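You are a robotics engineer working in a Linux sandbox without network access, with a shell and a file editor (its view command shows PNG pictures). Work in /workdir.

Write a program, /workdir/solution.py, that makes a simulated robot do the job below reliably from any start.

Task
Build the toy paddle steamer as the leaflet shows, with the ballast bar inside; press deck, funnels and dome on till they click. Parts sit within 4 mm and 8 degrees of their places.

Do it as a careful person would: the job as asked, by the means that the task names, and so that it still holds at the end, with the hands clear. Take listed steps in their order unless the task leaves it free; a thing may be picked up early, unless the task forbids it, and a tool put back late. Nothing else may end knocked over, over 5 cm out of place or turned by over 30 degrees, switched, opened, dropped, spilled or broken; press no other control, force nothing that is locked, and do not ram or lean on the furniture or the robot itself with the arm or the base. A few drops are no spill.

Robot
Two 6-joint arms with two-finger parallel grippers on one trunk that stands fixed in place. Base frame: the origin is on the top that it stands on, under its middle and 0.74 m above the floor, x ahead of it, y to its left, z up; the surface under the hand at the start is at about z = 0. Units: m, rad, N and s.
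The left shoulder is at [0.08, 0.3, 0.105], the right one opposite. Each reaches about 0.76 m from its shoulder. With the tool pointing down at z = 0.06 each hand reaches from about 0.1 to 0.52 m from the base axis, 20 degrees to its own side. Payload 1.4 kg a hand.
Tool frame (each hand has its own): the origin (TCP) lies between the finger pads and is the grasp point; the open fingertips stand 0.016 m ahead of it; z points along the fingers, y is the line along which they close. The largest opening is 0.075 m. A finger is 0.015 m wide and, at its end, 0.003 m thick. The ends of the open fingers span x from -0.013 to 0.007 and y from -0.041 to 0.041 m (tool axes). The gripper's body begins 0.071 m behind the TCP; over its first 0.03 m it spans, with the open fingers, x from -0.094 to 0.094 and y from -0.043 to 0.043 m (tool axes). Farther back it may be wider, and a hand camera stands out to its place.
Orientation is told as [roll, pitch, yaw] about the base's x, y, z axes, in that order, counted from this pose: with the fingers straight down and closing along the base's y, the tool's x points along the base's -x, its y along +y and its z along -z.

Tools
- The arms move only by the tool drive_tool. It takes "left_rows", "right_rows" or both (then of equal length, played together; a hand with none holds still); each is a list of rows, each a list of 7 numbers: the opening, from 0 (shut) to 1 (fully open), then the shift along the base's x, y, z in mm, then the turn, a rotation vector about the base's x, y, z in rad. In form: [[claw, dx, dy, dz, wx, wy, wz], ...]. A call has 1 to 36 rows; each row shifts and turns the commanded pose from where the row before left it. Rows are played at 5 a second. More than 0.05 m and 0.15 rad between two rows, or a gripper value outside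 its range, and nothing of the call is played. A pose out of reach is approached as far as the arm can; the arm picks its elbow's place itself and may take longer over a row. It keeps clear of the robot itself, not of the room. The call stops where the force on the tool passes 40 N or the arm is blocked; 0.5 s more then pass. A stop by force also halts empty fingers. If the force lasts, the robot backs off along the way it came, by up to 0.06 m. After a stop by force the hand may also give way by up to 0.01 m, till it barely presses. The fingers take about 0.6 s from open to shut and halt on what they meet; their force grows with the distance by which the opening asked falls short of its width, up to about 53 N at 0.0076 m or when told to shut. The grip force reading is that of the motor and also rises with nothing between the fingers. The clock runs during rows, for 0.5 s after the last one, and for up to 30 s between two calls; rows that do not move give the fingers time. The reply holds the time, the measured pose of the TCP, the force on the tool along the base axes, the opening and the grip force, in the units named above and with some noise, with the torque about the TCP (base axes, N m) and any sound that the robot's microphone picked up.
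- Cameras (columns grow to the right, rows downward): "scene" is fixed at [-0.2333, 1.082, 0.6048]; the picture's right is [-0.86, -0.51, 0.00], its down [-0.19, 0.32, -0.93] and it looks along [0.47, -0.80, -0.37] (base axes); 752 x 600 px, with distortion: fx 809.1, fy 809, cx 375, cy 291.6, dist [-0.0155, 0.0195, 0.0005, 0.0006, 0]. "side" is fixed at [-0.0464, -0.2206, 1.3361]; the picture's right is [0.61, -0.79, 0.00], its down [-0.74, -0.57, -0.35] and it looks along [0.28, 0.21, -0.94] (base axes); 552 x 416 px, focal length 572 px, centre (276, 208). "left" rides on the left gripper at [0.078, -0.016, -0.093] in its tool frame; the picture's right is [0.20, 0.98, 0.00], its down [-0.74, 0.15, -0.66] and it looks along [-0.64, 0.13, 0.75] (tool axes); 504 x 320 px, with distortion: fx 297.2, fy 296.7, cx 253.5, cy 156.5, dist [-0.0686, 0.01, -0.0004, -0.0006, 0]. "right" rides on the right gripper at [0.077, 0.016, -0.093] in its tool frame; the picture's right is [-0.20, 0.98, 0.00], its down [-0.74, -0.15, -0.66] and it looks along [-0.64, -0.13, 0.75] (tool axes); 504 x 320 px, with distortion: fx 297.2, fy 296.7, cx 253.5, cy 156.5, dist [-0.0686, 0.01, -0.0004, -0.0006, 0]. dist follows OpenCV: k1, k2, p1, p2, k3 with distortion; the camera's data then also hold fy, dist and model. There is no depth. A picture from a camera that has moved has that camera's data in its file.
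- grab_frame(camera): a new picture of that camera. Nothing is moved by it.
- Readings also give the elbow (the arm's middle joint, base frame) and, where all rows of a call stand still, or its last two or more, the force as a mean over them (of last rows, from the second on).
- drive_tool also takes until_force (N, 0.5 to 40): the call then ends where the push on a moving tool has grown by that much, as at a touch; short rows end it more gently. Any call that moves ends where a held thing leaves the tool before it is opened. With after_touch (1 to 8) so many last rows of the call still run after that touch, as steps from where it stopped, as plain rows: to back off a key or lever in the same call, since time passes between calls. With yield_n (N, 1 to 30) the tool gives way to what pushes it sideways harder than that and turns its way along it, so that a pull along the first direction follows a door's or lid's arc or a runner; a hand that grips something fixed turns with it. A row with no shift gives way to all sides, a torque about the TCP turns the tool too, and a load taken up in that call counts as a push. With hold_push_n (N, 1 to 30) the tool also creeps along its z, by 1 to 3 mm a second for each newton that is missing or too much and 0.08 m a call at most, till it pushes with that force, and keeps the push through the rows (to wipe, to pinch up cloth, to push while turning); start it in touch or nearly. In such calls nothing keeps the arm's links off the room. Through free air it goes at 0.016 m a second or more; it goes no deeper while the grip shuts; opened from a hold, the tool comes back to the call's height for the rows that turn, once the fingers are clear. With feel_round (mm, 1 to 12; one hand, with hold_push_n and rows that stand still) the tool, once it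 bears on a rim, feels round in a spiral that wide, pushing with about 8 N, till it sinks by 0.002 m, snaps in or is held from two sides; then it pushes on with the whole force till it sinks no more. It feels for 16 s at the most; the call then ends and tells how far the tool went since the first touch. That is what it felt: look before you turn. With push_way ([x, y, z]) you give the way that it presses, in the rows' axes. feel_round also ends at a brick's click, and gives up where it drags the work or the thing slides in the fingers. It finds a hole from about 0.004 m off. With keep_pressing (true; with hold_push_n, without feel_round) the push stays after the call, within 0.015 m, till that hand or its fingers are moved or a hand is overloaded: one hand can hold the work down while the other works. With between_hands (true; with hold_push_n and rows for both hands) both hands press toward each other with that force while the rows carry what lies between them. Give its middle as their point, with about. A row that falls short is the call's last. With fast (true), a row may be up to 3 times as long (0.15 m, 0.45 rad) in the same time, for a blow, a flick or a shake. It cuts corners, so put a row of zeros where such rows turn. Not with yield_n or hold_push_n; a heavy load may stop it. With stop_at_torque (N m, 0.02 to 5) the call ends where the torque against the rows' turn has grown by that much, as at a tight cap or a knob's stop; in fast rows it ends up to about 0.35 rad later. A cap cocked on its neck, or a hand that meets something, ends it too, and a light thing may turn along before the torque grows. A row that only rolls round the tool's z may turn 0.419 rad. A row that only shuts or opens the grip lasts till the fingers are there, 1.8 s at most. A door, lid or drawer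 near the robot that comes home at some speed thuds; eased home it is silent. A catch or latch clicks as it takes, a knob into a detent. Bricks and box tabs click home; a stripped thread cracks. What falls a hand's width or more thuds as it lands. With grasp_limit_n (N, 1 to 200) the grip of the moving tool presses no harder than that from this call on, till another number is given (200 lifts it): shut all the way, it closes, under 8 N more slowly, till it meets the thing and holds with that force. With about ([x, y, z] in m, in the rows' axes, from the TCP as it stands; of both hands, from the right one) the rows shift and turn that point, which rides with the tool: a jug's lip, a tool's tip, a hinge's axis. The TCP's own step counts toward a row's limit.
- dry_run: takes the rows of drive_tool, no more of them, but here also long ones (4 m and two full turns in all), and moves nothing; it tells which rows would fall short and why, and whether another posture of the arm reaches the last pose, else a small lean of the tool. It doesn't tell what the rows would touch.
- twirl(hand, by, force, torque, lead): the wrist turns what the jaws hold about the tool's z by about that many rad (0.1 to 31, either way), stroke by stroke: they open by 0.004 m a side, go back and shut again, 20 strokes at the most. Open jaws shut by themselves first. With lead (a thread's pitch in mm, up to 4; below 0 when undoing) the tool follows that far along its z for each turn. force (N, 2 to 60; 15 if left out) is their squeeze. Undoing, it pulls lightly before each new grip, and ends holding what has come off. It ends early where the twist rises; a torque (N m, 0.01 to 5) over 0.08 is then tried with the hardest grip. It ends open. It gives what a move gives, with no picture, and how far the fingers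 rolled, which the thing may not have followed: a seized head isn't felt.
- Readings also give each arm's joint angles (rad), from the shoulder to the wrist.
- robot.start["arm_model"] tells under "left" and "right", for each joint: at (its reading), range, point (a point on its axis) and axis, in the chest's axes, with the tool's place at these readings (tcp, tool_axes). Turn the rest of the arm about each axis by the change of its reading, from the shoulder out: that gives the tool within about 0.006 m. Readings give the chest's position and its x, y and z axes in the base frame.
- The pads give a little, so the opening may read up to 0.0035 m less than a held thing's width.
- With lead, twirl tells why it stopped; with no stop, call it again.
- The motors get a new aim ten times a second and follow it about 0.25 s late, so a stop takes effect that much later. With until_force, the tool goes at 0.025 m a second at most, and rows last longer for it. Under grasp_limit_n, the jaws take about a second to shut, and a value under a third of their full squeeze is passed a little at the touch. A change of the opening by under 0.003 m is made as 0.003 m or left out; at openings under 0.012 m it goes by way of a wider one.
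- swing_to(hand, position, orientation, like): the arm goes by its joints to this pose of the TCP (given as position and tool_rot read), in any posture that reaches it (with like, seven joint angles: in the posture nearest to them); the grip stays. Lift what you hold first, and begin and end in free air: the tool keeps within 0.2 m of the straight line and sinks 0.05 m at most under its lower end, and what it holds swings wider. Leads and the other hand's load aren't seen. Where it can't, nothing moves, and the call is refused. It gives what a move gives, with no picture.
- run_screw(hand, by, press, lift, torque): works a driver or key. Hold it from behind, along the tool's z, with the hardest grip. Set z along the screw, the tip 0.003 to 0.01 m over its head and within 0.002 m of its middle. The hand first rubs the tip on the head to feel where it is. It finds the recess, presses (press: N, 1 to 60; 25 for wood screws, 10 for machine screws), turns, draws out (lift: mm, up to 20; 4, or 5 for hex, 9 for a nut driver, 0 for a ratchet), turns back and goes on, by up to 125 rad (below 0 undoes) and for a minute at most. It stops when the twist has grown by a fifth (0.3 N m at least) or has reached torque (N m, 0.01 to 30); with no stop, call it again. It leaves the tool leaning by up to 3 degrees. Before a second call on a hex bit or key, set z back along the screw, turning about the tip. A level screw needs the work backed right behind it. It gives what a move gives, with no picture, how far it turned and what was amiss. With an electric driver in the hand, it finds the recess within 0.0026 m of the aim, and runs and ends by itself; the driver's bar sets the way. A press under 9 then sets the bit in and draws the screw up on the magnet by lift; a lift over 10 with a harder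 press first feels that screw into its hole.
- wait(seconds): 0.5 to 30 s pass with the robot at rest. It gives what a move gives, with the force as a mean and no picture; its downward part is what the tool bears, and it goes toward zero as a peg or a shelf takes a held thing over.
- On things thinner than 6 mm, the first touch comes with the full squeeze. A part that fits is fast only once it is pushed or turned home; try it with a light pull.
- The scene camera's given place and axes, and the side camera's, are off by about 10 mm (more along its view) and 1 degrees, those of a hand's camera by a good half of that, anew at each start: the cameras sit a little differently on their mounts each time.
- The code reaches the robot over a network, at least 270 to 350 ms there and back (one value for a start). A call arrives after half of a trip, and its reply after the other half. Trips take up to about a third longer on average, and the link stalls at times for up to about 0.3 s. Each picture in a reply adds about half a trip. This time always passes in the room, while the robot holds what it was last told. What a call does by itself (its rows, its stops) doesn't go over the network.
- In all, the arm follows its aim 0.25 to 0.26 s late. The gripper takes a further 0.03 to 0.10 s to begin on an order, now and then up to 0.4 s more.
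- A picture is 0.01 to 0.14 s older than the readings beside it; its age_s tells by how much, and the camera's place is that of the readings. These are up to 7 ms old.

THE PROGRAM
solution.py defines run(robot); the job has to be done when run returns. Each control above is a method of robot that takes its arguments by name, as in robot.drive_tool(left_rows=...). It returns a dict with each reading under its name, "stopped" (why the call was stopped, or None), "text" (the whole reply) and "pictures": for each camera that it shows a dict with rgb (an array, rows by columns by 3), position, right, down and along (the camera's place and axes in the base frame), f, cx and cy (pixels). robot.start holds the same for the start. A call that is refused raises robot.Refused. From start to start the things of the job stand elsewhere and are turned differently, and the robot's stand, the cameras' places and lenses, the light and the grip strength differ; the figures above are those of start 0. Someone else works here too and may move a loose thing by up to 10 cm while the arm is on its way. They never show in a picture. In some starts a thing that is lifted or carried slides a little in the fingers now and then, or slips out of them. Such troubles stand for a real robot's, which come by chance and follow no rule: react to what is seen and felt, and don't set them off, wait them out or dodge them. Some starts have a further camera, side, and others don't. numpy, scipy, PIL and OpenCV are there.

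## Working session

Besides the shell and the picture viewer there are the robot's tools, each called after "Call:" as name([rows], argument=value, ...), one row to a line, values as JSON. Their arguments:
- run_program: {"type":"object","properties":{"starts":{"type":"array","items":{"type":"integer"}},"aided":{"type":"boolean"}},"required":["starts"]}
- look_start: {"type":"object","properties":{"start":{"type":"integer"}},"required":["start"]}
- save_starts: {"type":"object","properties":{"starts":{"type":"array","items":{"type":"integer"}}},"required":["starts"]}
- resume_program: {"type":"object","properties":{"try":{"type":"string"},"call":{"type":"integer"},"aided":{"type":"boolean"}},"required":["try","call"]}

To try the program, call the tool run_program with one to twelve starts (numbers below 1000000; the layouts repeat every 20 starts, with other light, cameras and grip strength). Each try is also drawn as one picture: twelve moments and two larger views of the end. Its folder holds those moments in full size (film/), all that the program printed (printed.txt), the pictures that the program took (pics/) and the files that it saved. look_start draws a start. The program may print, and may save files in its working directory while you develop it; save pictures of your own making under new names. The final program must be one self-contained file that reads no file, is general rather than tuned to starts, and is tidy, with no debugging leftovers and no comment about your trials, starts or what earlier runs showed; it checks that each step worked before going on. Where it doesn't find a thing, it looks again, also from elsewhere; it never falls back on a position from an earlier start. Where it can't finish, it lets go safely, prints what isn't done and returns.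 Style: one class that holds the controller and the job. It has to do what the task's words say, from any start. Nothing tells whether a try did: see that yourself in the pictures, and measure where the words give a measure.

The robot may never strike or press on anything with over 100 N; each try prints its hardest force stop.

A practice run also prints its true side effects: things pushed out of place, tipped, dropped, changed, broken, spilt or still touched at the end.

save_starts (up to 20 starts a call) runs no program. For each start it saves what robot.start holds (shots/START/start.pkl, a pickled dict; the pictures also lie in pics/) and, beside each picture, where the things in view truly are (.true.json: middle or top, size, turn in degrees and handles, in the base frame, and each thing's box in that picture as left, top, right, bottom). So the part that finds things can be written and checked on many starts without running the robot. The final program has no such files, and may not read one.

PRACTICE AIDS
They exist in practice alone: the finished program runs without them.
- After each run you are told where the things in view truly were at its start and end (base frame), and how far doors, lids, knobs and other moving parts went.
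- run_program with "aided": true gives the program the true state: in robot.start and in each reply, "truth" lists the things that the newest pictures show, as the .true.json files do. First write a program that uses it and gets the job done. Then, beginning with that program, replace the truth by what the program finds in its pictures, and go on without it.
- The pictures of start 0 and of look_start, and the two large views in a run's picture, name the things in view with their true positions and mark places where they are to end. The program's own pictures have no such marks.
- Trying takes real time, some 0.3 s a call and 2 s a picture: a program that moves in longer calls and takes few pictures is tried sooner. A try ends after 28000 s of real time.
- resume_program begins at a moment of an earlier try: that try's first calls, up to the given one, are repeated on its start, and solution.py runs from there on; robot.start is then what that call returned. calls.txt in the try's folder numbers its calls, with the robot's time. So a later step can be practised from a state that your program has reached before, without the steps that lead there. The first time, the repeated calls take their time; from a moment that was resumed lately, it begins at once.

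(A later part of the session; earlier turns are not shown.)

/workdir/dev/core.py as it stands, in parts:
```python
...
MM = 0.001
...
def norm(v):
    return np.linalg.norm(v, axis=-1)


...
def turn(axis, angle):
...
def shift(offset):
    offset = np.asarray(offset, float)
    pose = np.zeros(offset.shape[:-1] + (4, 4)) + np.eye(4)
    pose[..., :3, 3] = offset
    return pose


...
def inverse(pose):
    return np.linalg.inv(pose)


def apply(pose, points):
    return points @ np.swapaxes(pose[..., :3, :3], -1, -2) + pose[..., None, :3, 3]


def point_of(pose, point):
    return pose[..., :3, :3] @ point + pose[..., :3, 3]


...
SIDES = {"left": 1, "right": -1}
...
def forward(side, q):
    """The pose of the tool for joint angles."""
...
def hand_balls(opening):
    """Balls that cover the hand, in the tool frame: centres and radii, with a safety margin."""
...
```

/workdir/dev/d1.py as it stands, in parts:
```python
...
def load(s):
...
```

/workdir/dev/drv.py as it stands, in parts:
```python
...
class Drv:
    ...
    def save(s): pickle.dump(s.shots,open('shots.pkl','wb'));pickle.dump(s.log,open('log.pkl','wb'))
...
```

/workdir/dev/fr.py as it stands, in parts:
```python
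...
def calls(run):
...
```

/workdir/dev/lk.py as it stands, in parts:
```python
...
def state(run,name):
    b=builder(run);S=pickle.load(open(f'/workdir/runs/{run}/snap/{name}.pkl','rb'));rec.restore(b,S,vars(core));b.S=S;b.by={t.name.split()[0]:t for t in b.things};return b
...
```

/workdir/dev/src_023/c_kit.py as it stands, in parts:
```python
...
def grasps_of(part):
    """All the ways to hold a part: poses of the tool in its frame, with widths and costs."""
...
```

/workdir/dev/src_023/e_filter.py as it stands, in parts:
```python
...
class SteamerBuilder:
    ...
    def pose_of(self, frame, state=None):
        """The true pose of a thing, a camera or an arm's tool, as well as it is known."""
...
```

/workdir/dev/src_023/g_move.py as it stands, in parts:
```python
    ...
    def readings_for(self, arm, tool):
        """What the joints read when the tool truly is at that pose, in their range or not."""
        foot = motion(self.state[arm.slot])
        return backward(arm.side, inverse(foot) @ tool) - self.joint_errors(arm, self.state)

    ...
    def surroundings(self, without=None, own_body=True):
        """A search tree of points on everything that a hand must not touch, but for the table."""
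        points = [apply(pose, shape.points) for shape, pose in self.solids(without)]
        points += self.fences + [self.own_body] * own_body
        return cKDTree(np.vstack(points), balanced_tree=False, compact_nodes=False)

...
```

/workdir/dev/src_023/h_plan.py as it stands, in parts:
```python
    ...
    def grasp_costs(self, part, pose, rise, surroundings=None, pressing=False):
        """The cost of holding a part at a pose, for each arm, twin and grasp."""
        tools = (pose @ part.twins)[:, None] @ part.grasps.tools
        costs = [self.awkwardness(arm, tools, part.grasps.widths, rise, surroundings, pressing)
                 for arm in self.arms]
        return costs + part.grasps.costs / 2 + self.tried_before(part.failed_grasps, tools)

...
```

```bash
cd /workdir; cat src/f_find.py
```

```text
    # -----------------------------------------------------------------------------------------
    # Finding things
    # -----------------------------------------------------------------------------------------

    def on_board(self, points):
        """How far points are inside the work board's rim; below zero they are beside it."""
        if self.board.local is None:
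            return np.ones(points.shape[:-1])
        board = self.pose_of(self.board)
        return (BOARD_HALF - np.abs((points - board[:3, 3]) @ board[:3, :2])).min(axis=-1)

    def way_to_lie(self, thing, pose, eye):
        """For a guess made at the board's height: flat on it, flat on the table, or aslant."""
        rim = self.on_board(apply(pose, thing.shape.corners))
        if not thing.stand and rim.min() > 0.004:
            return pose, LYING_FLAT
        if not thing.stand and rim.max() < -0.01:
            ray = point_of(pose, thing.shape.centre) - eye
            return shift(-ray / ray[2] * BOARD_TOP) @ pose, LYING_FLAT
        return pose, LYING_ANYHOW

    def weigh(self, thing, pose, deviations, views):
        """Follows a guess through several views and adds up what speaks for it."""
        covariance = leeway(thing, pose, deviations)
        length = found = holes = 0
        for view in views:
            expected = inverse(view.camera) @ pose
            doubt = covariance + leeway(thing, pose, view.error) + match_error(thing, expected)
            fit = match(view, thing.shape, expected, doubt, self.scene(view, thing))
            if fit:
                length, found = length + fit.length, found + fit.length * merit(fit)
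            if found <= 0.8 * IN_SIGHT * length:
                break
            if fit and merit(fit) > IN_SIGHT:
                shades = hole_shades(view, thing.shape, fit.pose, self.scene(view, thing))
                holes += np.interp(shades, [0.65, 0.95], [12, -20]).sum()
                change = vector_of(inverse(expected) @ fit.pose)
                pose = pose @ motion(covariance @ np.linalg.solve(doubt, change))
                covariance = covariance - learned(covariance, doubt, fit)
        return Record(pose=pose, deviations=deviations, share=found / (length + 4),
                      evidence=found - IN_SIGHT * length + holes)

    def recognise(self, thing, views, rests, allowed):
        """The poses at which the views may show a thing, the likeliest first."""
        tried = []
        for view in views:
            free = free_pixels(view, self.scene(view, thing))
            tried += [(*guess, view) for guess in guesses(view, thing, rests, free, allowed)]
        tried.sort(key=lambda guess: -guess[0])
        taken, results = [], []
        for score, pose, view in tried:
            most, weakest = (8, 0.7) if any(result.share > 0.68 for result in results) else (30, 0.5)
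            if len(taken) >= most or score < max(0.2, weakest * tried[0][0]):
                break
            if all(gap(thing, pose, other) > 0.5 * thing.shape.radius for other in taken):
                taken.append(pose)
                in_turn = [view] + [other for other in views if other is not view]
                way = self.way_to_lie(thing, pose, view.camera[:3, 3])
                results.append(self.weigh(thing, *way, in_turn))
        return sorted(results, key=lambda result: -result.evidence)

    def mosaic(self, views, points, measure):
        """The mean of a map of the views at points in space; zero where none shows them."""
        total, count = np.zeros((2, *points.shape[:-1]))
        for view in views:
            cells = cells_of(view, project(view, apply(inverse(view.camera), points)))
            shown = free_pixels(view, self.scene(view)).take(cells)
            total, count = total + shown * measure(view).take(cells), count + shown
        return total / np.maximum(count, 1)

    def find_furniture(self, views):
        """Finds the grey work board, and the leaflet that leans back from its far edge."""
        cell = 0.004
        floor = np.moveaxis(np.mgrid[0.1:0.7:cell, -0.7:0.7:cell, BOARD_TOP:1][..., 0], 0, -1)
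        grey = self.mosaic(views, floor, lambda view: (view.paints[WOOD] < 0.4) - 0.5)
        votes = cv2.blur(grey, tuple((2 * BOARD_HALF[::-1] / cell).astype(int)),
                         borderType=cv2.BORDER_CONSTANT)
        board = shift(floor.reshape(-1, 3)[votes.argmax()] * [1, 1, 0])
        self.put(self.board, None, board, np.array([5, 5, 0.1, 0.3, 0.3, 15]) * 0.001)

        leaning = shift([BOARD_HALF[0] + 0.003, 0, 0]) @ turn(Y, 0.47)
        sheet = np.moveaxis(np.mgrid[0:1, -0.6:0.6:cell, 0.03:0.15:cell][:, 0], 0, -1)
        printed = self.mosaic(views, apply(board @ leaning, sheet), lambda view: cv2.dilate(
            np.float32(view.edges.max(axis=0) > 0.8), np.ones((15, 15))) - 0.55)
        votes = np.convolve(printed.mean(axis=1), np.ones(int(0.42 / cell)), "same")
        self.leaflet = shift([0, sheet[votes.argmax(), 0, 1], 0]) @ leaning
        self.fixtures.append((solid((WHITE, box((0, 4), 215, (0, 305)))), self.leaflet))

    def within_reach(self, places):
        """Tells of places on the table whether they are in front of the robot and the leaflet."""
        free = (np.abs(places[:, 0] - 0.36) < 0.28) & (np.abs(places[:, 1]) < 0.6)
        if self.board.local is not None:
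            foot = (self.pose_of(self.board) @ self.leaflet)[:3, 3]
            free &= (places[:, 0] < foot[0]) | (np.abs(places[:, 1] - foot[1]) > 0.21)
        return free

    def fence_off(self):
        """Keeps the hands off the ends of the table beyond the kit, where other things lie."""
        points = np.vstack([apply(self.pose_of(thing), thing.shape.corners) for thing in self.known()])
        bank = np.vstack([box((0, 650), (65, 200), (0,)), box((0, 650), (125, 200), (80,))])
        banks = solid(*[(BLACK, (bank + [0, (side * points[:, 1]).max() / MM, 0]) * [1, side, 1])
                        for side in (1, -1)])
        self.fences = [thinned(banks.points, 0.008)]

    # -----------------------------------------------------------------------------------------
    # Looking
    # -----------------------------------------------------------------------------------------

    def centre_of(self, thing):
        return point_of(self.pose_of(thing), thing.shape.centre)

    def aboard(self, thing):
        return thing is self.hull or (thing.local is not None and thing.parent is thing.carrier is not None)

    def free_arms(self):
        return [arm for arm in self.arms if not arm.load]

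    def look(self, arm, skip=None):
        """Takes a picture with a hand's camera and matches the load, the boat and what lies near."""
        picture = self.robot.grab_frame(camera=arm.hand)["pictures"][arm.hand]
        arm.q = backward(arm.side, read_camera(picture) @ inverse(arm.camera.local))
        view, tool = self.new_view(arm, picture), self.pose_of(arm)
        for thing in self.things:
            thing.seen = None
        if arm.load:
            self.put(arm.load, arm, tool @ arm.hold, IN_HAND, tool)
            arm.load.seen = self.track(view, arm.load, SLID, tool)
            if arm.load.seen is False and arm.opening < 0.01:
                arm.load.seen = self.track(view, arm.load, SWUNG)
            hold = self.relative(arm, arm.load)
            if arm.load.seen and (arm.load.fit.surprise > 8 or gap(arm.load, arm.hold, hold) > 0.003):
                arm.hold = hold
        for thing in self.known():
            near = norm(self.centre_of(thing) - tool[:3, 3]) < 0.13 + thing.shape.radius
            loose = thing.parent is None and thing is not self.board
            if thing is not skip and (self.aboard(thing) or loose and near):
                thing.seen = self.track(view, thing, NUDGED if loose else None)
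        return view

    def survey(self):
        """Looks over the whole table with the cameras of the free hands."""
        views = []
        for arm in self.free_arms():
            for q in LOOKOUTS:
                self.travel(arm, q, 0.002)
                views.append(self.look(arm))
            self.travel(arm, PARKED)
        return views

    def viewpoint(self, thing, arms, earlier):
        """The arm and posture for a clear view of a thing, from another side than earlier views."""
        target, radius = self.centre_of(thing), thing.shape.radius
        surroundings = self.surroundings()
        outward, lean, roll = np.mgrid[-0.4:1:0.2, -0.3:0.4:0.3, -1.9:2:0.38].reshape(3, -1)
        options = []
        for arm in arms:
            heading = np.arctan2(target[1] - 0.3 * arm.side, target[0] - 0.06)
            aim = point_of(arm.camera.local, (0.16 + radius) * unit(np.array([0, -0.15, 1])))
            tools = (shift(target) @ turn(Z, heading) @ turn(Y, -outward) @ turn(X, lean)
                     @ turn(Z, roll) @ FINGERS_DOWN @ shift(-aim))
            q = self.readings_for(arm, tools)
            sight = unit(point_of(tools, arm.camera.local[:3, 3]) - target)
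            line = target + sight[:, None] * (radius + np.linspace(0.012, 0.15, 15))[:, None]
            cost = (3 * np.abs(np.arcsin(sight[:, 2]) - 0.9) + 0.15 * norm(q - arm.q)
                    + 100 * np.maximum(0.05 - joint_room(q), 0) + 10 * cramped(q)
                    + ramp(self.at_work.tries, 2, 6) * self.dice.random(len(q))
                    + 20 * ramp(self.clearance(arm, tools, surroundings), 0.025, 0.005)
                    + 2 * ramp(surroundings.query(line, eps=0.1)[0].min(axis=1), 0.012, 0.002))
            for view in earlier:
                cost += 4 * ramp(sight @ unit(view.camera[:3, 3] - target), 0.6, 1)
            options.append((cost.min(), arm, self.posture_for(arm, tools[cost.argmin()])))
        return min(options, key=lambda option: option[0])[1:]

    def view_from_side(self, thing, arms, views, skip=None):
        """Adds a close view of a thing, from a new side, to the views."""
        arm, q = self.viewpoint(thing, arms, views)
        self.travel(arm, q, FULL_OPENING)
        views.append(self.look(arm, skip))

    def examine(self, part, pose):
        """Has a close look at where a part seems to be, till it is clear how it lies; tells whether it is there."""
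        def rank(result):
            usual = ((result.pose @ part.twins)[:, 2, :3] @ part.rests[:part.usual, 2, :3].T).max() > 0.7
            return result.evidence * (1 + 0.1 * (result.deviations is LYING_FLAT) + 0.2 * usual)

        self.put(part, None, pose, LYING_ANYHOW)
        centre, views = self.centre_of(part), []
        turned_over = shift(part.shape.centre) @ UPSIDE_DOWN @ shift(-part.shape.centre)
        self.view_from_side(part, self.arms, views, skip=part)
        while len(views) < 4:
            self.view_from_side(part, [views[0].arm], views, skip=part)
            results = self.recognise(part, views, part.rests, lambda places: norm((places - centre)[:, :2]) < 0.03)
            results += [self.weigh(part, guess, LYING_ANYHOW, views) for guess in (pose, pose @ turned_over)]
            best = max(results, key=rank)
            rivals = [rank(result) for result in results if gap(part, result.pose, best.pose) > 0.015]
            if best.share < IN_SIGHT or rank(best) > max(rivals, default=0) + 12:
                break
        self.put(part, None, best.pose, best.deviations)
        if best.share > IN_SIGHT + 0.12 * is_steel(part) and self.track(views[-1], part):
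            return True
        part.local = None
        return False

    def locate(self, part):
        """Makes sure of where a part lies; searches the table if it is not where it was."""
        if part.local is not None and self.examine(part, self.pose_of(part)):
            return
        guessed = self.recognise(part, self.survey(), part.rests, self.within_reach)
        if not any(self.examine(part, guess.pose) for guess in guessed[:4]):
            raise RuntimeError(f"the {part.name} is nowhere to be seen")

    def find_boat(self, views):
        """Looks for the hull, with all that is on it, anywhere on the board; tells whether it is there."""
        aboard = [part for part in self.parts if self.aboard(part)]
        placed = [(self.hull, np.eye(4))] + [(part, self.relative(self.hull, part)) for part in aboard]
        boat = item("boat", solid(*[(piece.paint, apply(pose, piece.corners) / MM)
                                    for thing, pose in placed for piece in thing.shape.pieces]))
        boat.members = [thing.name for thing, _ in placed]
        found = self.recognise(boat, views, boat.rests, self.within_reach)
        found += [self.weigh(boat, guess.pose, SHOVED, views) for guess in found[:4]]
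        found.sort(key=lambda guess: -guess.evidence)
        if not found or found[0].share < STILL_THERE:
            return False
        pose = found[0].pose
        pose = shift([*pose[:2, 3], BOARD_TOP]) @ turn(Z, np.arctan2(pose[1, 0], pose[0, 0]))
        self.put(self.hull, None, pose, SHOVED)
        return True

    def find_parts(self, views):
        """Notes where the views show the loose parts, the brightly painted ones first.

        A part whose place is known is only moved on clearly better evidence.
        """
        for part in sorted(self.parts, key=lambda part: part.shape.pieces[0].paint):
            if part.parent is not None:
                continue
            for guess in self.recognise(part, views, part.rests[:part.usual], self.within_reach)[:1]:
                if part.local is not None:
                    old = self.weigh(part, self.pose_of(part), LYING_FLAT, views)
                    if guess.share < IN_SIGHT + 0.1 or guess.evidence < old.evidence + 10:
                        continue
                self.put(part, None, guess.pose, guess.deviations)

    def first_views(self, lookouts):
        """Pictures from high up, taken while nothing is known about the table."""
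        views = []
        for arm in self.arms:
            self.follow(arm, [LOOKOUTS[2]])
            arm.grey = colour_cast(self.robot.grab_frame(camera=arm.hand)["pictures"][arm.hand])
            for q in lookouts:
                self.follow(arm, [q])
                views.append(self.look(arm))
                views[-1].error = FIRST_VIEW_ERROR
            self.follow(arm, [PARKED])
        return views

    def get_bearings(self):
        """Finds the hull, which both arms take their bearings from, and then all other things."""
        for arm in self.arms:
            self.track(self.new_view(arm, self.robot.start["pictures"][arm.hand]), arm.fingers)
        for arm in self.arms:
            arm.claw = 0.002 / FULL_OPENING
            self.follow(arm, [PARKED])
        if not any(self.find_boat(self.first_views(LOOKOUTS[some])) for some in ([2, 1], [0, 3, 4])):
            raise RuntimeError("the hull is nowhere to be seen")
        for arm in self.arms:
            self.travel(arm, LOOKOUTS[2])
            views = [self.look(arm)]
            for _ in range(2):
                self.view_from_side(self.hull, [arm], views)
        views = self.survey()
        self.find_furniture(views)
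        self.find_parts(views)
```

```bash
cd /workdir; cat src/e_filter.py | sed -n 1,110p; cat dev/lk.py
```

```text
# ---------------------------------------------------------------------------------------------
# The controller and the job
# ---------------------------------------------------------------------------------------------

# Standard deviations in m and rad, for the six numbers of a pose or for the six joints.
JOINT_OFFSET = np.array([15, 15, 20, 70, 30, 40]) * 0.001
JOINT_PLAY = np.array([3, 1.5, 1.5, 3, 3, 3]) * 0.001
BACKLASH = np.array([2.2, 0.8, 0.5, 1, 0.7, 0.5]) * 0.001
FOOT_OFFSET = np.array([40, 15, 15, 10, 18, 1]) * 0.001
CAMERA_OFFSET = np.array([3.5, 3.5, 10, 9, 9, 9]) * 0.001
FINGER_ERROR = np.array([0.25, 0.15, 0.25, 6, 6, 6]) * 0.001
VIEW_ERROR = np.array([2.5, 2.5, 1.5, 6, 6, 6]) * 0.001
LYING_FLAT = np.array([4, 4, 0.2, 3, 3, 120]) * 0.001
LYING_ANYHOW = np.array([4, 4, 4, 220, 220, 120]) * 0.001
NUDGED = np.array([7, 7, 0.1, 1, 1, 100]) * 0.001
SHOVED = np.array([20, 20, 0.1, 0.3, 0.3, 120]) * 0.001
FIRST_VIEW_ERROR = np.array([12, 12, 15, 60, 60, 10]) * 0.001
IN_HAND = np.array([0.8, 0.3, 0.8, 12, 25, 12]) * 0.001
SLID = np.array([4, 0.1, 4, 20, 200, 20]) * 0.001
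SWUNG = np.array([3, 3, 4, 40, 40, 400]) * 0.001
TOUCHED = np.array([0.6, 0.6, 0, 0, 0, 4]) * 0.001
RELEASED = np.array([1.5, 1.5, 2, 40, 40, 40]) * 0.001

GRIP_FORCE = 50         # N
JAW_PLAY = 0.01         # by how much the open fingers are wider than the part
STOP_COST = 4.0         # what the planner charges for putting a part down on the way
HOVER = 0.006           # how far above its place a part is lined up
IN_SIGHT = 0.52         # share of its outline that has to be found for a thing to be recognised
STILL_THERE = 0.42      # the same for a thing that is just where it is expected
WELL_SEEN = 80          # points of outline by which the boat has to be found when a part is put on
MOST_TAPS = 14          # how often a part is tapped on its place before it is gripped anew
MOST_REFUSALS = 80      # how many grasps may turn out to be too near the robot's own body
MOST_TRIES = 12         # how often work on one part is taken up before the job is given up


class SteamerBuilder:
    """Keeps track of the arms and the parts, moves the arms and builds the steamer."""

    def __init__(self, robot):
        self.robot = robot
        self.state, self.covariance = np.zeros(0), np.zeros((0, 0))
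        self.arms = [self.new_arm(hand) for hand in SIDES]
        self.board = item("work board", solid((GREY, box(*BOARD_HALF / MM, (0, BOARD_TOP / MM)))))
        self.hull = item("hull", hull_solid())
        self.parts = leaflet_steps()
        self.things = [self.hull, *self.parts, self.board]
        named = {thing.name: thing for thing in self.things}
        for thing in self.things:
            thing.carrier = named.get(thing.carrier)
            thing.slot, thing.parent, thing.local = self.new_slot(np.zeros((6, 6))), None, None
        self.fixtures, self.fences, self.own_body = [], [], thinned(trunk_solid().points, 0.008)
        self.at_work, self.dice = self.parts[0], np.random.default_rng(0)
        self.read(robot.start)
        for arm in self.arms:       # an arm's errors turn its tool, but hardly shift it
            slopes = self.between(None, arm)[1][:3]
            shared = self.covariance @ slopes.T
            self.covariance -= shared @ np.linalg.solve(slopes @ shared + 0.004**2 * np.eye(3), shared.T)

    # -----------------------------------------------------------------------------------------
    # What is known: a tree of frames, each with six numbers in one Kalman filter
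    # -----------------------------------------------------------------------------------------

    def new_slot(self, covariance):
        self.state = np.r_[self.state, np.zeros(6)]
        self.covariance = block_diag(self.covariance, covariance)
        return slice(len(self.state) - 6, len(self.state))

    def new_arm(self, hand):
        def frame(parent, local, covariance):
            return Record(parent=parent, local=local, slot=self.new_slot(covariance))

        side, tool = SIDES[hand], read_tool(self.robot.start, hand)
        arm = frame(None, np.eye(4), spread(shift([0.06, 0.3 * side, 0.105]), FOOT_OFFSET))
        arm.hand, arm.side, arm.command, arm.claw = hand, side, backward(side, tool), 1.0
        arm.offset, arm.play, arm.backlash = [self.new_slot(np.diag(deviations**2))
                                              for deviations in (JOINT_OFFSET, JOINT_PLAY, BACKLASH)]
        mount = inverse(tool) @ read_camera(self.robot.start["pictures"][hand])
        arm.camera = frame(arm, mount, np.diag(CAMERA_OFFSET**2))
        arm.fingers = frame(arm, np.eye(4), np.diag(FINGER_ERROR**2))
        arm.looked_from, arm.grey = arm.command, np.ones(3)
        arm.sticking, arm.in_step = np.zeros((2, 6)), True
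        arm.load, arm.way_out, arm.chances = None, None, 0
        return arm

    def read(self, reply):
        for arm in self.arms:
            arm.q = read_joints(reply, arm.hand)
            arm.friction = friction(arm.side, arm.q)
            arm.opening, arm.force = reply[arm.hand + "_width"], np.array(reply[arm.hand + "_force"])
        for sound in re.findall("snap|click|pop", str(reply.get("heard"))):
            self.at_work.clicked = self.at_work.clicks and sound != "pop"

    def joint_errors(self, arm, state):
        """How far the joints truly are from their readings."""
        pulled = np.clip((arm.command - arm.q) / arm.friction, -1, 1)
        return (state[..., arm.offset] + state[..., arm.play]
                - pulled * (BACKLASH + state[..., arm.backlash]))

    def pose_of(self, frame, state=None):
        """The true pose of a thing, a camera or an arm's tool, as well as it is known."""
        if frame is None:
            return np.eye(4)
        state = self.state if state is None else state
        pose = self.pose_of(frame.parent, state) @ frame.local @ motion(state[..., frame.slot])
        if hasattr(frame, "hand"):
            pose = pose @ forward(frame.side, frame.q + self.joint_errors(frame, state))
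        return pose

    def relative(self, one, other, state=None):
        return inverse(self.pose_of(one, state)) @ self.pose_of(other, state)
"""replay a recorded look: lk.py run n [n...]"""
import os,sys,pickle,time,glob,rec,core
from viz import *
from core import *
_B={}
_p=core.prepare
def _prep(pic,grey):
    v=_p(pic,grey);K=np.array([[v.focal[0],0,v.middle[0]],[0,v.focal[1],v.middle[1]],[0,0,1]])
    if not os.environ.get('NORGB'):v.rgb=np.float32(cv2.undistort(np.float32(pic['rgb']/grey),K,np.array(pic.get('dist',[0]*5),float)))
    return v
core.prepare=_prep
def builder(run):
    if run not in _B:
        S=pickle.load(open(f'/workdir/runs/{run}/snap/start.pkl','rb')) if glob.glob(f'/workdir/runs/{run}/snap/start.pkl') else pickle.load(open('/workdir/shots/0/start.pkl','rb'))
        _B.clear();_B[run]=SteamerBuilder(Record(start=S))
    return _B[run]
def state(run,name):
    b=builder(run);S=pickle.load(open(f'/workdir/runs/{run}/snap/{name}.pkl','rb'));rec.restore(b,S,vars(core));b.S=S;b.by={t.name.split()[0]:t for t in b.things};return b
def raw(run,n):
    b=state(run,f'look_{n}');S=b.S;arm=b.arms[S['hand']=='right']
    arm.q=backward(arm.side,read_camera(S['pic'])@inverse(arm.camera.local));return b,b.new_view(arm,S['pic'])
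def look(run,n):
    b=state(run,f'look_{n}');S=b.S
    b.robot.grab_frame=lambda camera:dict(pictures={camera:S['pic']})
    v=b.look(b.arms[S['hand']=='right'],{t.name:t for t in b.things}.get(S['skip']));return b,v
def told(b): return ' '.join('%s%s:%.2f/%.0f/%d'%('' if t.seen else '!',t.name.split()[-1][:6],t.fit.share,t.fit.surprise,t.fit.length) for t in b.things if t.seen is not None)
if __name__=='__main__':
    ims=[];run=None
    for a in sys.argv[1:]:
        if 'start' in a:run=a;continue
        b,v=look(run,int(a.rstrip('r')));print(a,told(b));ims.append(draw(b,v,2,[] if a[-1]=='r' else None))
    mont(ims,'../v/a.png',2 if len(ims)<=4 else 3,float(os.environ.get('S',.5)),rot=True)
```

```bash
cd /workdir/dev; cat > q1.py <<'E'
import pickle,numpy as np,sys
np.set_printoptions(precision=3,suppress=True,linewidth=200)
C=pickle.load(open('../runs/023_start66/calls.pkl','rb'))
for n,name,kw,r in C:
    if n in (411,413,414,416,417,418,419,420,576,577,578,827,828,1096,1097,1363,1364,1365) and 'left_position' in r:
        print(n,name,len(kw.get('left_rows',[])),np.array(r['left_position']),np.delete(r['left_joint angles'],2),r['left_force'],r['left_width'])
E
python q1.py; grep -n "plan cabin #" ../runs/023_start66/log.txt; ls ../runs/023_start66/pics | sed -n '1,3p'; ls ../runs/023_start66/snap | grep -E "_(41[0-9]|57[0-9])\."
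```

```text
411 drive_tool 23 [0.172 0.259 0.092] [ 0.995 -0.005  2.251  1.44   1.922 -0.353] [1.4, 0.7, 3.1] 0.075
413 drive_tool 4 [0.171 0.259 0.09 ] [ 1.002 -0.009  2.26   1.435  1.918 -0.37 ] [1.4, 0.0, 2.0] 0.0563
414 drive_tool 17 [0.18  0.289 0.068] [ 0.939  0.007  2.402  1.318  2.007 -0.525] [3.3, -4.8, 9.6] 0.0563
416 drive_tool 10 [0.176 0.289 0.068] [ 0.984 -0.007  2.426  1.316  2.007 -0.536] [9.0, -7.6, 13.0] 0.056
417 drive_tool 10 [0.176 0.288 0.068] [ 0.991 -0.007  2.428  1.314  2.007 -0.536] [8.1, -6.7, 14.5] 0.0559
418 drive_tool 10 [0.175 0.289 0.067] [ 0.991 -0.007  2.433  1.314  2.007 -0.536] [9.5, -9.8, 13.9] 0.0559
419 drive_tool 10 [0.176 0.289 0.069] [ 0.991 -0.009  2.428  1.319  2.012 -0.536] [8.7, -7.9, 9.9] 0.0559
420 drive_tool 13 [0.17  0.263 0.078] [ 0.991 -0.009  2.307  1.379  1.908 -0.426] [8.0, 2.1, 0.6] 0.0563
576 drive_tool 24 [0.165 0.282 0.128] [ 1.073 -0.548  2.325  1.496  1.993 -0.408] [-2.3, -1.9, -0.2] 0.003
577 drive_tool 24 [0.275 0.446 0.253] [-0.609 -0.223  1.527  1.332  1.552  0.009] [-2.3, -3.4, -4.8] 0.003
578 swing_to 0 [0.28  0.449 0.254] [-0.609 -0.197  1.501  1.337  1.55   0.007] [-2.5, -1.3, -4.6] 0.003
828 drive_tool 36 [0.168 0.263 0.115] [ 1.108 -0.14   2.264  1.518  1.983 -0.353] [1.0, -5.4, 2.9] 0.0019
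1097 drive_tool 24 [0.164 0.279 0.129] [ 1.087 -0.543  2.313  1.503  1.983 -0.393] [0.1, -3.8, 1.9] 0.0019
1363 swing_to 0 [0.168 0.266 0.113] [ 1.101 -0.136  2.276  1.513  1.986 -0.358] [8.7, -29.9, 21.7] 0.0026
1365 drive_tool 6 [0.168 0.264 0.114] [ 1.11  -0.138  2.269  1.515  1.983 -0.361] [2.2, -7.8, 2.9] 0.0563
370: plan cabin #410x12 left cost 6.79 w46 tilt 31 stop (array([366., 250.,   9.]), np.float64(1.0))
517: plan cabin #575x13 left cost 7.12 w46 tilt 33 stop (array([396., -10.,   9.]), np.float64(1.0))
805: plan cabin #827x11 left cost 6.55 w46 tilt 33 stop (array([366., 250.,   9.]), np.float64(1.0))
1111: plan cabin #1096x24 left cost 8.64 w46 tilt 33 stop (array([396., -10.,   9.]), np.float64(1.0))
1411: plan cabin #1360x24 left cost 8.76 w46 tilt 33 stop (array([366., 250.,   9.]), np.float64(1.0))
000_left.json
000_left.png
000_right.json
look_412.pkl
look_415.pkl
pick_up_410.pkl
pick_up_575.pkl
recover_419.pkl
recover_576.pkl
```

```bash
cd /workdir; grep -n -A12 "def trunk_solid" src/b_parts.py; cd dev; S=.6 python lk.py 023_start66 412 415 396 398; ls ../runs/023_start66/film; python - <<'E'
from PIL import Image
im=Image.open('/workdir/runs/023_start66/pics/000_scene.png');print(im.size)
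im.crop((180,250,620,450)).resize((1320,600),Image.LANCZOS).save('/workdir/v/b.png')
E
```

```text
100:def trunk_solid():
101-    """The robot's trunk and the feet of its arms."""
102-    foot = lathe([(58, 0), (70, 100), (70, 400)], 60)
103-    return solid((BLACK, box(45, 45, (0, 400))), *[(BLACK, foot + [0, y, 0]) for y in (-300, 300)])
104-
105-
106-@lru_cache(maxsize=8)
107-def finger_solid(opening):
108-    """Both fingers as the hand camera sees them, in the tool frame."""
109-    levels = np.array([
110-        [(5.9, -0.2, 13.7), (5.9, 2.6, 13.7), (-6.8, -0.4, 12.4), (-6.8, 2.6, 12.4)],
111-        [(5.9, 0.6, -12.7), (5.9, 7.2, -12.7), (-29.4, 0.9, -12.7), (-29.4, 5.8, -12.7)],
112-        [(5.9, 2.6, -45.9), (5.9, 21.1, -45.9), (-59.4, 2.7, -45.9), (-59.4, 15, -45.9)],
412 cabin:0.92/2/160
415 cabin:0.91/6/192
396 
398 
00_0s.png
01_53s.png
02_111s.png
03_210s.png
04_335s.png
05_517s.png
06_794s.png
07_982s.png
08_1216s.png
09_1498s.png
10_1846s.png
11_2275s.png
(752, 600)
```

View /workdir/v/a.png

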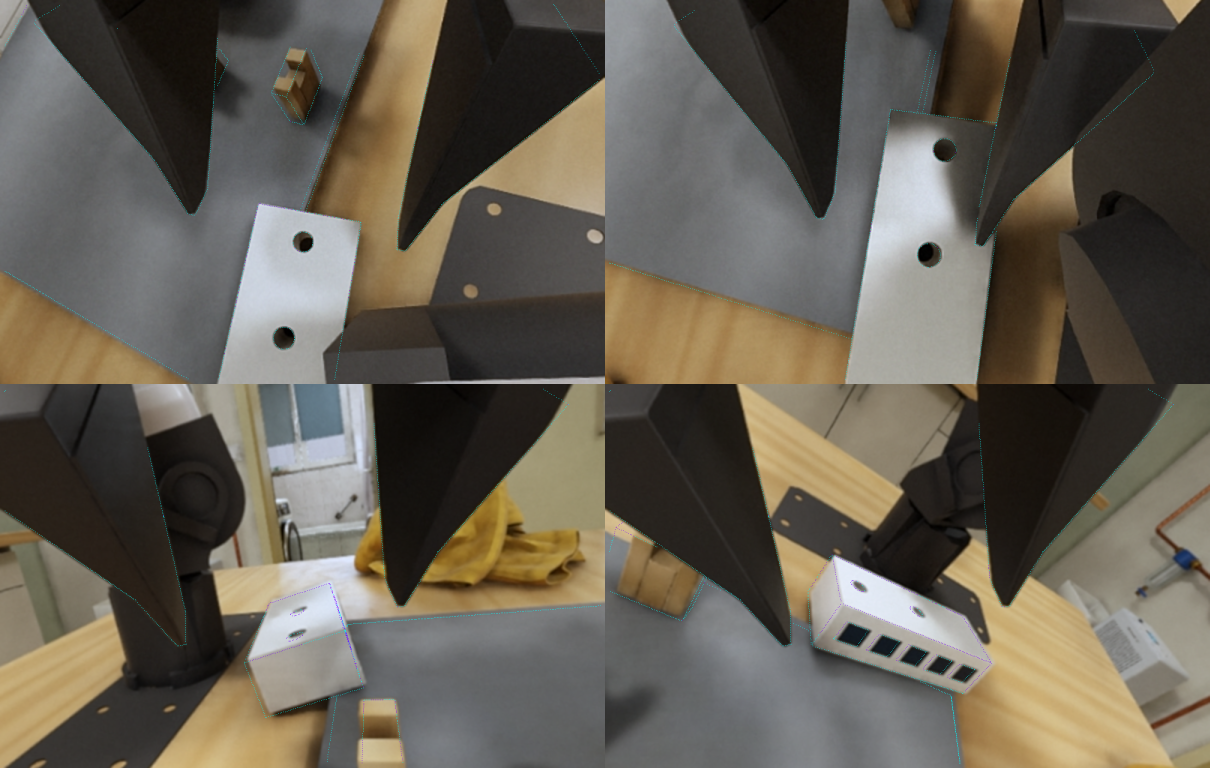

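View /workdir/v/b.png

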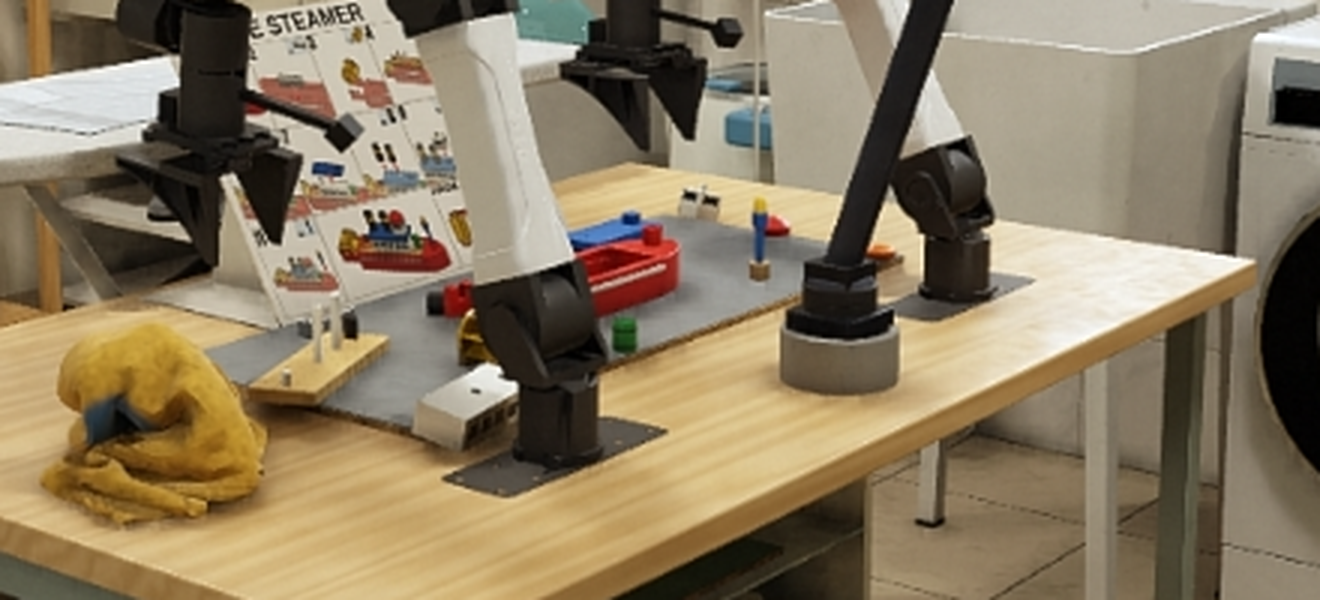

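```bash
cd /workdir/dev; grep " dry " ../runs/023_start66/log.txt | awk '{print $3}' | sort | uniq -c; grep " dry .* right" ../runs/023_start66/log.txt | head -12 | cut -c1-120; cat > q2.py <<'E'
from lk import *
np.set_printoptions(precision=2,suppress=True,linewidth=170)
b=state('023_start66','plan_398');p=b.by['cabin'];p.grasps=grasps_of(p)
pose=b.pose_of(p)
for own in (False,True):
    tk=b.grasp_costs(p,pose,0.02,b.surroundings(p,own_body=own))
    for side in (0,1):
        o=np.argsort(tk[side,0])[:10];print(own,side,np.isfinite(tk[side]).sum())
        for g in o:
            if np.isfinite(tk[side,0,g]):
                T=pose@p.grasps.tools[g];print('  ',g,'%.2f'%tk[side,0,g],p.grasps.widths[g],T[:3,3]*1000,T[:3,2],b.readings_for(b.arms[side],T))
E
OMP_NUM_THREADS=1 python q2.py
```

```text
    572 left
     64 right
   dry 263 right hand would fall short: row 25 (row 25: the arm would meet the robot's body; short by
   dry 264 right hand would fall short: row 20, 21, 22, 23, 24, 25 (row 20: the arm would meet the ro
   dry 466 right hand would fall short: row 24, 25 (row 24: the arm would meet the other arm; short b
   dry 475 right hand would fall short: row 24, 25 (row 24: the arm would meet the other arm; short b
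   dry 488 right hand would fall short: row 24, 25 (row 24: the arm would meet the other arm; short b
   dry 496 right hand would fall short: row 24, 25, 26 (row 24: the arm would meet the other arm; sho
   dry 503 right hand would fall short: row 24, 25 (row 24: the arm would meet the other arm; short b
   dry 505 right hand would fall short: row 24, 25, 26 (row 24: the arm would meet the other arm; sho
   dry 515 right hand would fall short: row 24, 25 (row 24: the arm would meet the other arm; short b
   dry 516 right hand would fall short: row 24, 25, 26 (row 24: the arm would meet the other arm; sho
   dry 621 right hand would fall short: row 24, 25 (row 24: the arm would meet the other arm; short b
   dry 630 right hand would fall short: row 24, 25 (row 24: the arm would meet the other arm; short b
False 0 195
   31 0.76 0.046 [145.08 291.84  29.07] [ 0.08  0.5  -0.86] [ 0.84 -0.07  2.51  1.2   1.98 -0.52]
   103 0.82 0.046 [144.88 290.58  31.22] [ 0.08  0.5  -0.86] [ 0.85 -0.07  2.5   1.21  1.98 -0.51]
   463 0.84 0.046 [149.1  267.17  29.55] [ 0.08  0.5  -0.86] [ 0.91  0.02  2.42  1.22  1.96 -0.45]
   33 0.87 0.046 [144.79 293.04  29.51] [ 0.12  0.35 -0.93] [ 0.78 -0.29  2.57  1.17  1.91 -0.65]
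   527 0.91 0.046 [148.9  265.91  31.71] [ 0.08  0.5  -0.86] [ 0.92  0.02  2.41  1.24  1.95 -0.45]
   105 0.91 0.046 [144.5  292.17  31.83] [ 0.12  0.35 -0.93] [ 0.78 -0.29  2.56  1.18  1.91 -0.64]
   465 0.96 0.046 [148.81 268.37  30.  ] [ 0.12  0.35 -0.93] [ 0.86 -0.18  2.5   1.17  1.9  -0.56]
   35 0.99 0.046 [144.54 294.3   29.73] [ 0.15  0.18 -0.97] [ 0.67 -0.5   2.63  1.15  1.81 -0.8 ]
   529 1.01 0.046 [148.52 267.5   32.32] [ 0.12  0.35 -0.93] [ 0.87 -0.19  2.49  1.18  1.9  -0.55]
   107 1.04 0.046 [144.15 293.85  32.16] [ 0.15  0.18 -0.97] [ 0.68 -0.5   2.62  1.16  1.81 -0.79]
False 1 11
   462 2.20 0.046 [149.33 266.32  29.08] [ 0.08  0.5  -0.86] [ 1.44  0.96  0.84  0.81  1.59 -0.33]
   526 2.28 0.046 [149.13 265.06  31.23] [ 0.08  0.5  -0.86] [ 1.44  0.95  0.85  0.81  1.59 -0.33]
   590 2.60 0.046 [148.93 263.81  33.38] [ 0.08  0.5  -0.86] [ 1.44  0.94  0.86  0.81  1.59 -0.33]
   850 2.81 0.046 [151.74 251.52  29.37] [ 0.08  0.5  -0.86] [ 1.43  0.87  1.    0.74  1.59 -0.34]
   910 2.89 0.046 [151.54 250.26  31.52] [ 0.08  0.5  -0.86] [ 1.43  0.86  1.01  0.74  1.59 -0.34]
   970 3.21 0.046 [151.34 249.    33.68] [ 0.08  0.5  -0.86] [ 1.43  0.86  1.01  0.74  1.59 -0.34]
   908 3.35 0.046 [151.96 248.91  30.5 ] [ 0.04  0.64 -0.77] [ 1.41  0.7   1.36  0.39  1.52 -0.35]
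   848 3.65 0.046 [152.06 250.52  28.58] [ 0.04  0.64 -0.77] [ 1.41  0.71  1.35  0.38  1.52 -0.35]
   968 3.67 0.046 [151.87 247.31  32.41] [ 0.04  0.64 -0.77] [ 1.41  0.69  1.37  0.39  1.51 -0.35]
   588 7.04 0.046 [149.45 262.11  32.12] [ 0.04  0.64 -0.77] [ 1.42  0.75  1.27  0.43  1.52 -0.35]
True 0 0
True 1 0
```

```bash
cd /workdir/dev; cat > q3.py <<'E'
from core import *
import pickle,glob
np.set_printoptions(precision=1,suppress=True,linewidth=170)
def upper(side,q):
    return shift([0.06,0.3*side,0.105])@turn(Z,-side*q[...,0])@shift([0.02,0,0])@turn(Y,q[...,1])
def cam(side,q):
    return point_of(inverse(upper(side,q))@forward(side,q),np.array([0.078,-0.016*side,-0.093]))*1000
C=pickle.load(open('../runs/023_start66/calls.pkl','rb'))
for n,name,kw,r in C:
    if n in (411,413,414,416,417,418,419,420,576,828,1097,1363,1365) and 'left_position' in r:
        q=np.delete(r['left_joint angles'],2);print(n,cam(1,q),r['left_force'])
print()
for f in sorted(glob.glob('../runs/02[13]*/calls.pkl')):
    L=[]
    for n,name,kw,r in pickle.load(open(f,'rb')):
        for h,s in SIDES.items():
            if h+'_rows' in kw and h+'_joint angles' in r and name=='drive_tool':
                q=np.delete(r[h+'_joint angles'],2);c=cam(s,q);L.append((np.hypot(*c[:2]),n,c,norm(np.array(r[h+'_force']))))
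    L.sort(key=lambda x:x[0]);print(f[8:19],[(round(d),n,c.round(),round(F)) for d,n,c,F in L[:2]])
E
OMP_NUM_THREADS=1 python q3.py; ls *.py | tr '\n' ' '; ls ../runs/022_start0
```

```text
411 [ 56.1  50.4 105.3] [1.4, 0.7, 3.1]
413 [ 55.6  52.1 104.1] [1.4, 0.0, 2.0]
414 [48.4 73.5 84.6] [3.3, -4.8, 9.6]
416 [44.9 74.6 83.3] [9.0, -7.6, 13.0]
417 [44.6 74.6 82.9] [8.1, -6.7, 14.5]
418 [43.7 74.6 82.7] [9.5, -9.8, 13.9]
419 [44.7 74.9 84. ] [8.7, -7.9, 9.9]
420 [53.1 57.8 92.5] [8.0, 2.1, 0.6]
576 [ 47.7  60.5 115.4] [-2.3, -1.9, -0.2]
828 [ 52.7  53.9 120.8] [1.0, -5.4, 2.9]
1097 [ 48.1  58.3 116.5] [0.1, -3.8, 1.9]
1363 [ 51.5  54.6 119.5] [8.7, -29.9, 21.7]
1365 [ 52.5  54.8 120.2] [2.2, -7.8, 2.9]

021_start40 [(68, 59, array([ 68.,   5., -22.]), 3), (69, 61, array([ 68.,   5., -22.]), 4)]
021_start41 [(127, 19, array([115.,  55.,  48.]), 4), (128, 134, array([103.,  75.,  51.]), 4)]
021_start42 [(103, 55, array([97., 34., 45.]), 3), (105, 778, array([86., 60., 84.]), 4)]
021_start43 [(106, 1395, array([77., 73.,  5.]), 4), (107, 1398, array([78., 73.,  4.]), 1)]
021_start44 [(81, 341, array([ 63., -51.,  70.]), 3), (82, 344, array([ 63., -51.,  70.]), 1)]
021_start46 [(109, 292, array([ 82., -72.,  39.]), 3), (117, 303, array([  58., -102.,   12.]), 3)]
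021_start47 [(88, 66, array([85., 24., 65.]), 5), (88, 65, array([85., 24., 44.]), 4)]
021_start48 [(109, 97, array([102.,  39.,  74.]), 3), (114, 237, array([109., -36.,  57.]), 2)]
021_start49 [(87, 239, array([ 62., -61.,   2.]), 3), (87, 242, array([ 62., -61.,   1.]), 1)]
021_start50 [(81, 244, array([ 57., -57.,  -7.]), 4), (81, 246, array([ 58., -57.,  -4.]), 3)]
021_start52 [(66, 204, array([ 65., -12.,  98.]), 3), (67, 195, array([ 66., -10.,  73.]), 5)]
021_start56 [(116, 136, array([109.,  37.,  74.]), 2), (118, 280, array([115., -27.,  50.]), 3)]
023_start61 [(69, 208, array([34., 60., 12.]), 3), (69, 211, array([35., 60., 12.]), 1)]
023_start63 [(101, 600, array([64., 78., 69.]), 3), (101, 602, array([65., 78., 66.]), 2)]
023_start65 [(114, 62, array([114.,   0.,  18.]), 4), (116, 64, array([116.,   0.,  17.]), 4)]
023_start66 [(75, 1362, array([ 51.,  55., 119.]), 35), (75, 1361, array([ 51.,  55., 120.]), 36)]
023_start71 [(69, 331, array([ 66., -23.,  17.]), 1), (69, 332, array([ 66., -22.,  17.]), 3)]
023_start72 [(70, 558, array([ 54., -44.,  57.]), 3), (70, 561, array([ 54., -44.,  57.]), 4)]
023_start73 [(75, 646, array([74., 12., 33.]), 3), (76, 649, array([75., 11., 32.]), 1)]
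023_start74 [(77, 191, array([71., 31., 51.]), 3), (78, 196, array([71., 32., 70.]), 5)]
023_start75 [(67, 304, array([ 56., -36.,  45.]), 3), (68, 306, array([ 57., -37.,  44.]), 2)]
023_start77 [(103, 195, array([62., 83., 14.]), 3), (104, 197, array([62., 83., 13.]), 3)]
023_start78 [(128, 55, array([109., -66.,  63.]), 3), (133, 702, array([130., -27.,  48.]), 5)]
023_start79 [(108, 97, array([100.,  40.,  72.]), 3), (120, 238, array([90., 79., 32.]), 4)]
b1.py b2.py b3.py ba.py ba2.py baview.py boot.py cal0.py cal1.py cal2.py cal3.py cal4.py core.py d1.py d2.py d3.py d4.py d5.py drv.py e1.py e2.py e3.py e4.py e5.py e6.py ed.py er.py fing0.py fing1.py fp.py fr.py fr2.py fr3.py fr4.py fr5.py fr6.py fr7.py fr8.py gt.py h1.py h2.py h3.py h4.py k1.py k2.py k3.py k4.py kin.py kin0.py lay.py lay2.py lg.py lk.py m1.py m2.py m3.py m4.py m5.py mf.py mf0.py mm.py mod0.py mont.py mv.py n1.py n2.py n3.py n4.py n5.py n6.py nj.py o1.py o2.py o3.py o4.py o5.py p1.py p2.py pl.py q1.py q2.py q3.py rb.py rec.py show.py sv.py t1.py t2.py t3.py t4.py t5.py tail.py tail_cal.py tail_dry.py tail_e.py tail_fr.py tail_ins.py taps.py tr.py vis0.py viz.py zm.py zr.py calls.txt
dry.pkl
film
film.png
pics
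printed.txt
solution.py
```

```bash
cd /workdir/dev; cat > q3.py <<'E'
from core import *
import pickle,glob
np.set_printoptions(precision=0,suppress=True,linewidth=200)
def upper(side,q):
    return shift([0.06,0.3*side,0.105])@turn(Z,-side*q[...,0])@shift([0.02,0,0])@turn(Y,q[...,1])
def near(side,q,w):
    c,r=hand_balls(round(w,3));k=len(c)-4
    extra=np.array([(-44,0,-125),(78,-16*side,-93),(50,-12*side,-108),(20,-8*side,-122)])*MM
    P=apply(inverse(upper(side,q))@forward(side,q),np.vstack([c[:k],extra]))*1000
    d=norm(P-np.clip(P[:,2],0,264)[:,None]*[0,0,1])-np.r_[r[:k]*1000,0,0,0,0]
    i=d[:k-9].argmin();j=k-9+d[k-9:k].argmin()
    return np.r_[d[i],d[j],d[k:]],P[i],P[j],P[k+1:].ravel()
C=pickle.load(open('../runs/023_start66/calls.pkl','rb'))
for n,name,kw,r in C:
    if n in (411,413,414,416,418,420,576,828,1097,1363,1365) and 'left_position' in r:
        q=np.delete(r['left_joint angles'],2);print(n,*near(1,q,r['left_width']),r['left_force'],r['left_moment'])
print()
for f in sorted(glob.glob('../runs/02[13]*/calls.pkl')):
    L=[]
    for n,name,kw,r in pickle.load(open(f,'rb')):
        for h,s in SIDES.items():
            if h+'_rows' in kw and h+'_joint angles' in r and name=='drive_tool':
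                q=np.delete(r[h+'_joint angles'],2);L.append(near(s,q,r[h+'_width'])[0])
    print(f[8:19],np.min(L,axis=0),np.argmin(L,axis=0))
E
OMP_NUM_THREADS=1 python q3.py; python - <<'E'
from lk import *
b=state('023_start66','look_415');a=b.arms[0];print(b.state[a.offset].round(3),b.state[a.slot].round(3))
E
```

```text
411 [ 63.  93. 170.  75.  95. 120.] [63. 27. -3.] [116.  15.  47.] [ 56.  50. 105.  86.  40. 101. 117.  29.  95.] [1.4, 0.7, 3.1] [0.08, -0.05, 0.01]
413 [ 69.  91. 168.  76.  95. 120.] [72. 28.  5.] [114.  15.  46.] [ 56.  52. 104.  85.  41. 100. 116.  30.  93.] [1.4, 0.0, 2.0] [0.09, -0.02, 0.03]
414 [ 58.  75. 149.  88.  95. 111.] [68. 26.  5.] [95. 28. 22.] [ 48.  74.  85.  75.  58.  78. 103.  41.  69.] [3.3, -4.8, 9.6] [0.35, 1.11, 0.3]
416 [ 52.  70. 144.  87.  92. 107.] [62. 27.  3.] [90. 28. 20.] [45. 75. 83. 72. 58. 76. 99. 42. 67.] [9.0, -7.6, 13.0] [0.48, 1.15, 0.63]
418 [ 51.  68. 143.  87.  91. 106.] [61. 27.  2.] [88. 28. 19.] [44. 75. 83. 70. 58. 75. 98. 42. 66.] [9.5, -9.8, 13.9] [0.31, 1.15, 0.56]
420 [ 66.  87. 164.  79.  94. 117.] [68. 30. -6.] [110.  17.  35.] [ 53.  58.  93.  82.  45.  88. 112.  32.  82.] [8.0, 2.1, 0.6] [0.02, 1.14, -0.26]
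576 [ 76.  74. 150.  77.  89. 110.] [82. 41. 33.] [95. 22. 48.] [ 48.  60. 115.  76.  48. 107. 104.  34.  96.] [-2.3, -1.9, -0.2] [0.64, 0.41, 0.36]
828 [ 84.  84. 161.  75.  92. 116.] [83. 49. 30.] [106.  20.  56.] [ 53.  54. 121.  82.  42. 113. 111.  31. 104.] [1.0, -5.4, 2.9] [1.23, 0.57, 0.71]
1097 [ 77.  75. 152.  76.  89. 110.] [74. 51. 25.] [97. 21. 50.] [ 48.  58. 117.  76.  46. 108. 105.  33.  97.] [0.1, -3.8, 1.9] [0.85, 0.45, 0.48]
1363 [ 82.  82. 159.  75.  91. 114.] [81. 49. 29.] [104.  20.  54.] [ 51.  55. 120.  80.  43. 112. 110.  31. 102.] [8.7, -29.9, 21.7] [5.21, 1.78, 2.87]
1365 [ 61.  83. 160.  76.  92. 115.] [69. 27. 27.] [105.  20.  55.] [ 52.  55. 120.  81.  43. 113. 111.  31. 103.] [2.2, -7.8, 2.9] [1.61, 0.62, 0.91]

021_start40 [112. 113. 152.  72.  98. 129.] [155 593 593  34  34  34]
021_start41 [ 74. 107. 171. 127. 139. 154.] [210 209 209  11  92 210]
021_start42 [ 99. 122. 186. 103. 123. 148.] [ 67  67 485  32 546 546]
021_start43 [ 73.  62. 108. 106. 118. 120.] [964 958 958 969 969 958]
021_start44 [ 46.  72. 140.  81. 101. 115.] [214 149 149 228 228 149]
021_start46 [ 51.  70. 139. 109. 112. 116.] [206 210 210 203 210 210]
021_start47 [100. 126. 196.  88. 117. 148.] [ 33  33 290  39  38  38]
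021_start48 [ 64.  83. 141. 109. 134. 150.] [ 34  36  36  64  64 397]
021_start49 [ 86. 102. 173.  87. 101. 123.] [159 162 162 162 162 162]
021_start50 [ 52.  59. 116.  81.  94. 106.] [219 219 221 162 193 185]
021_start52 [ 65.  98. 166.  66.  98. 131.] [130 130  36 144 144 144]
021_start56 [109. 127. 184. 116. 140. 156.] [170 207 205  94  94 404]
023_start61 [ 72.  75. 146.  69.  78.  98.] [132 134 134 134 134 134]
023_start63 [ 72.  90. 166. 101. 109. 125.] [407 407 407 407 407 407]
023_start65 [121. 137. 198. 114. 142. 172.] [471 430 430  35  35  35]
023_start66 [ 51.  68. 143.  75.  89. 106.] [275 275 275 476 424 275]
023_start71 [ 80. 107. 170.  69.  97. 128.] [142 142 142 147 147 147]
023_start72 [ 64.  71. 145.  70.  91. 111.] [134 136 136 393 393 136]
023_start73 [ 90. 117. 182.  75. 105. 137.] [446 446 446 450 450 450]
023_start74 [ 50.  73. 148.  77. 105. 130.] [52 52 52 69 69 52]
023_start75 [ 71. 103. 167.  67.  92. 121.] [199 199 199 202 202 202]
023_start77 [ 67.  86. 160. 103. 108. 121.] [127 131 131 131 131 131]
023_start78 [ 92. 106. 176. 128. 141. 149.] [ 34  36 456  32  36  36]
023_start79 [ 81. 110. 173. 108. 130. 148.] [128 128 128  63 162 162]
[-0.01  0.    0.01 -0.16 -0.01  0.07] [-0.04  0.01  0.    0.01 -0.    0.  ]
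```

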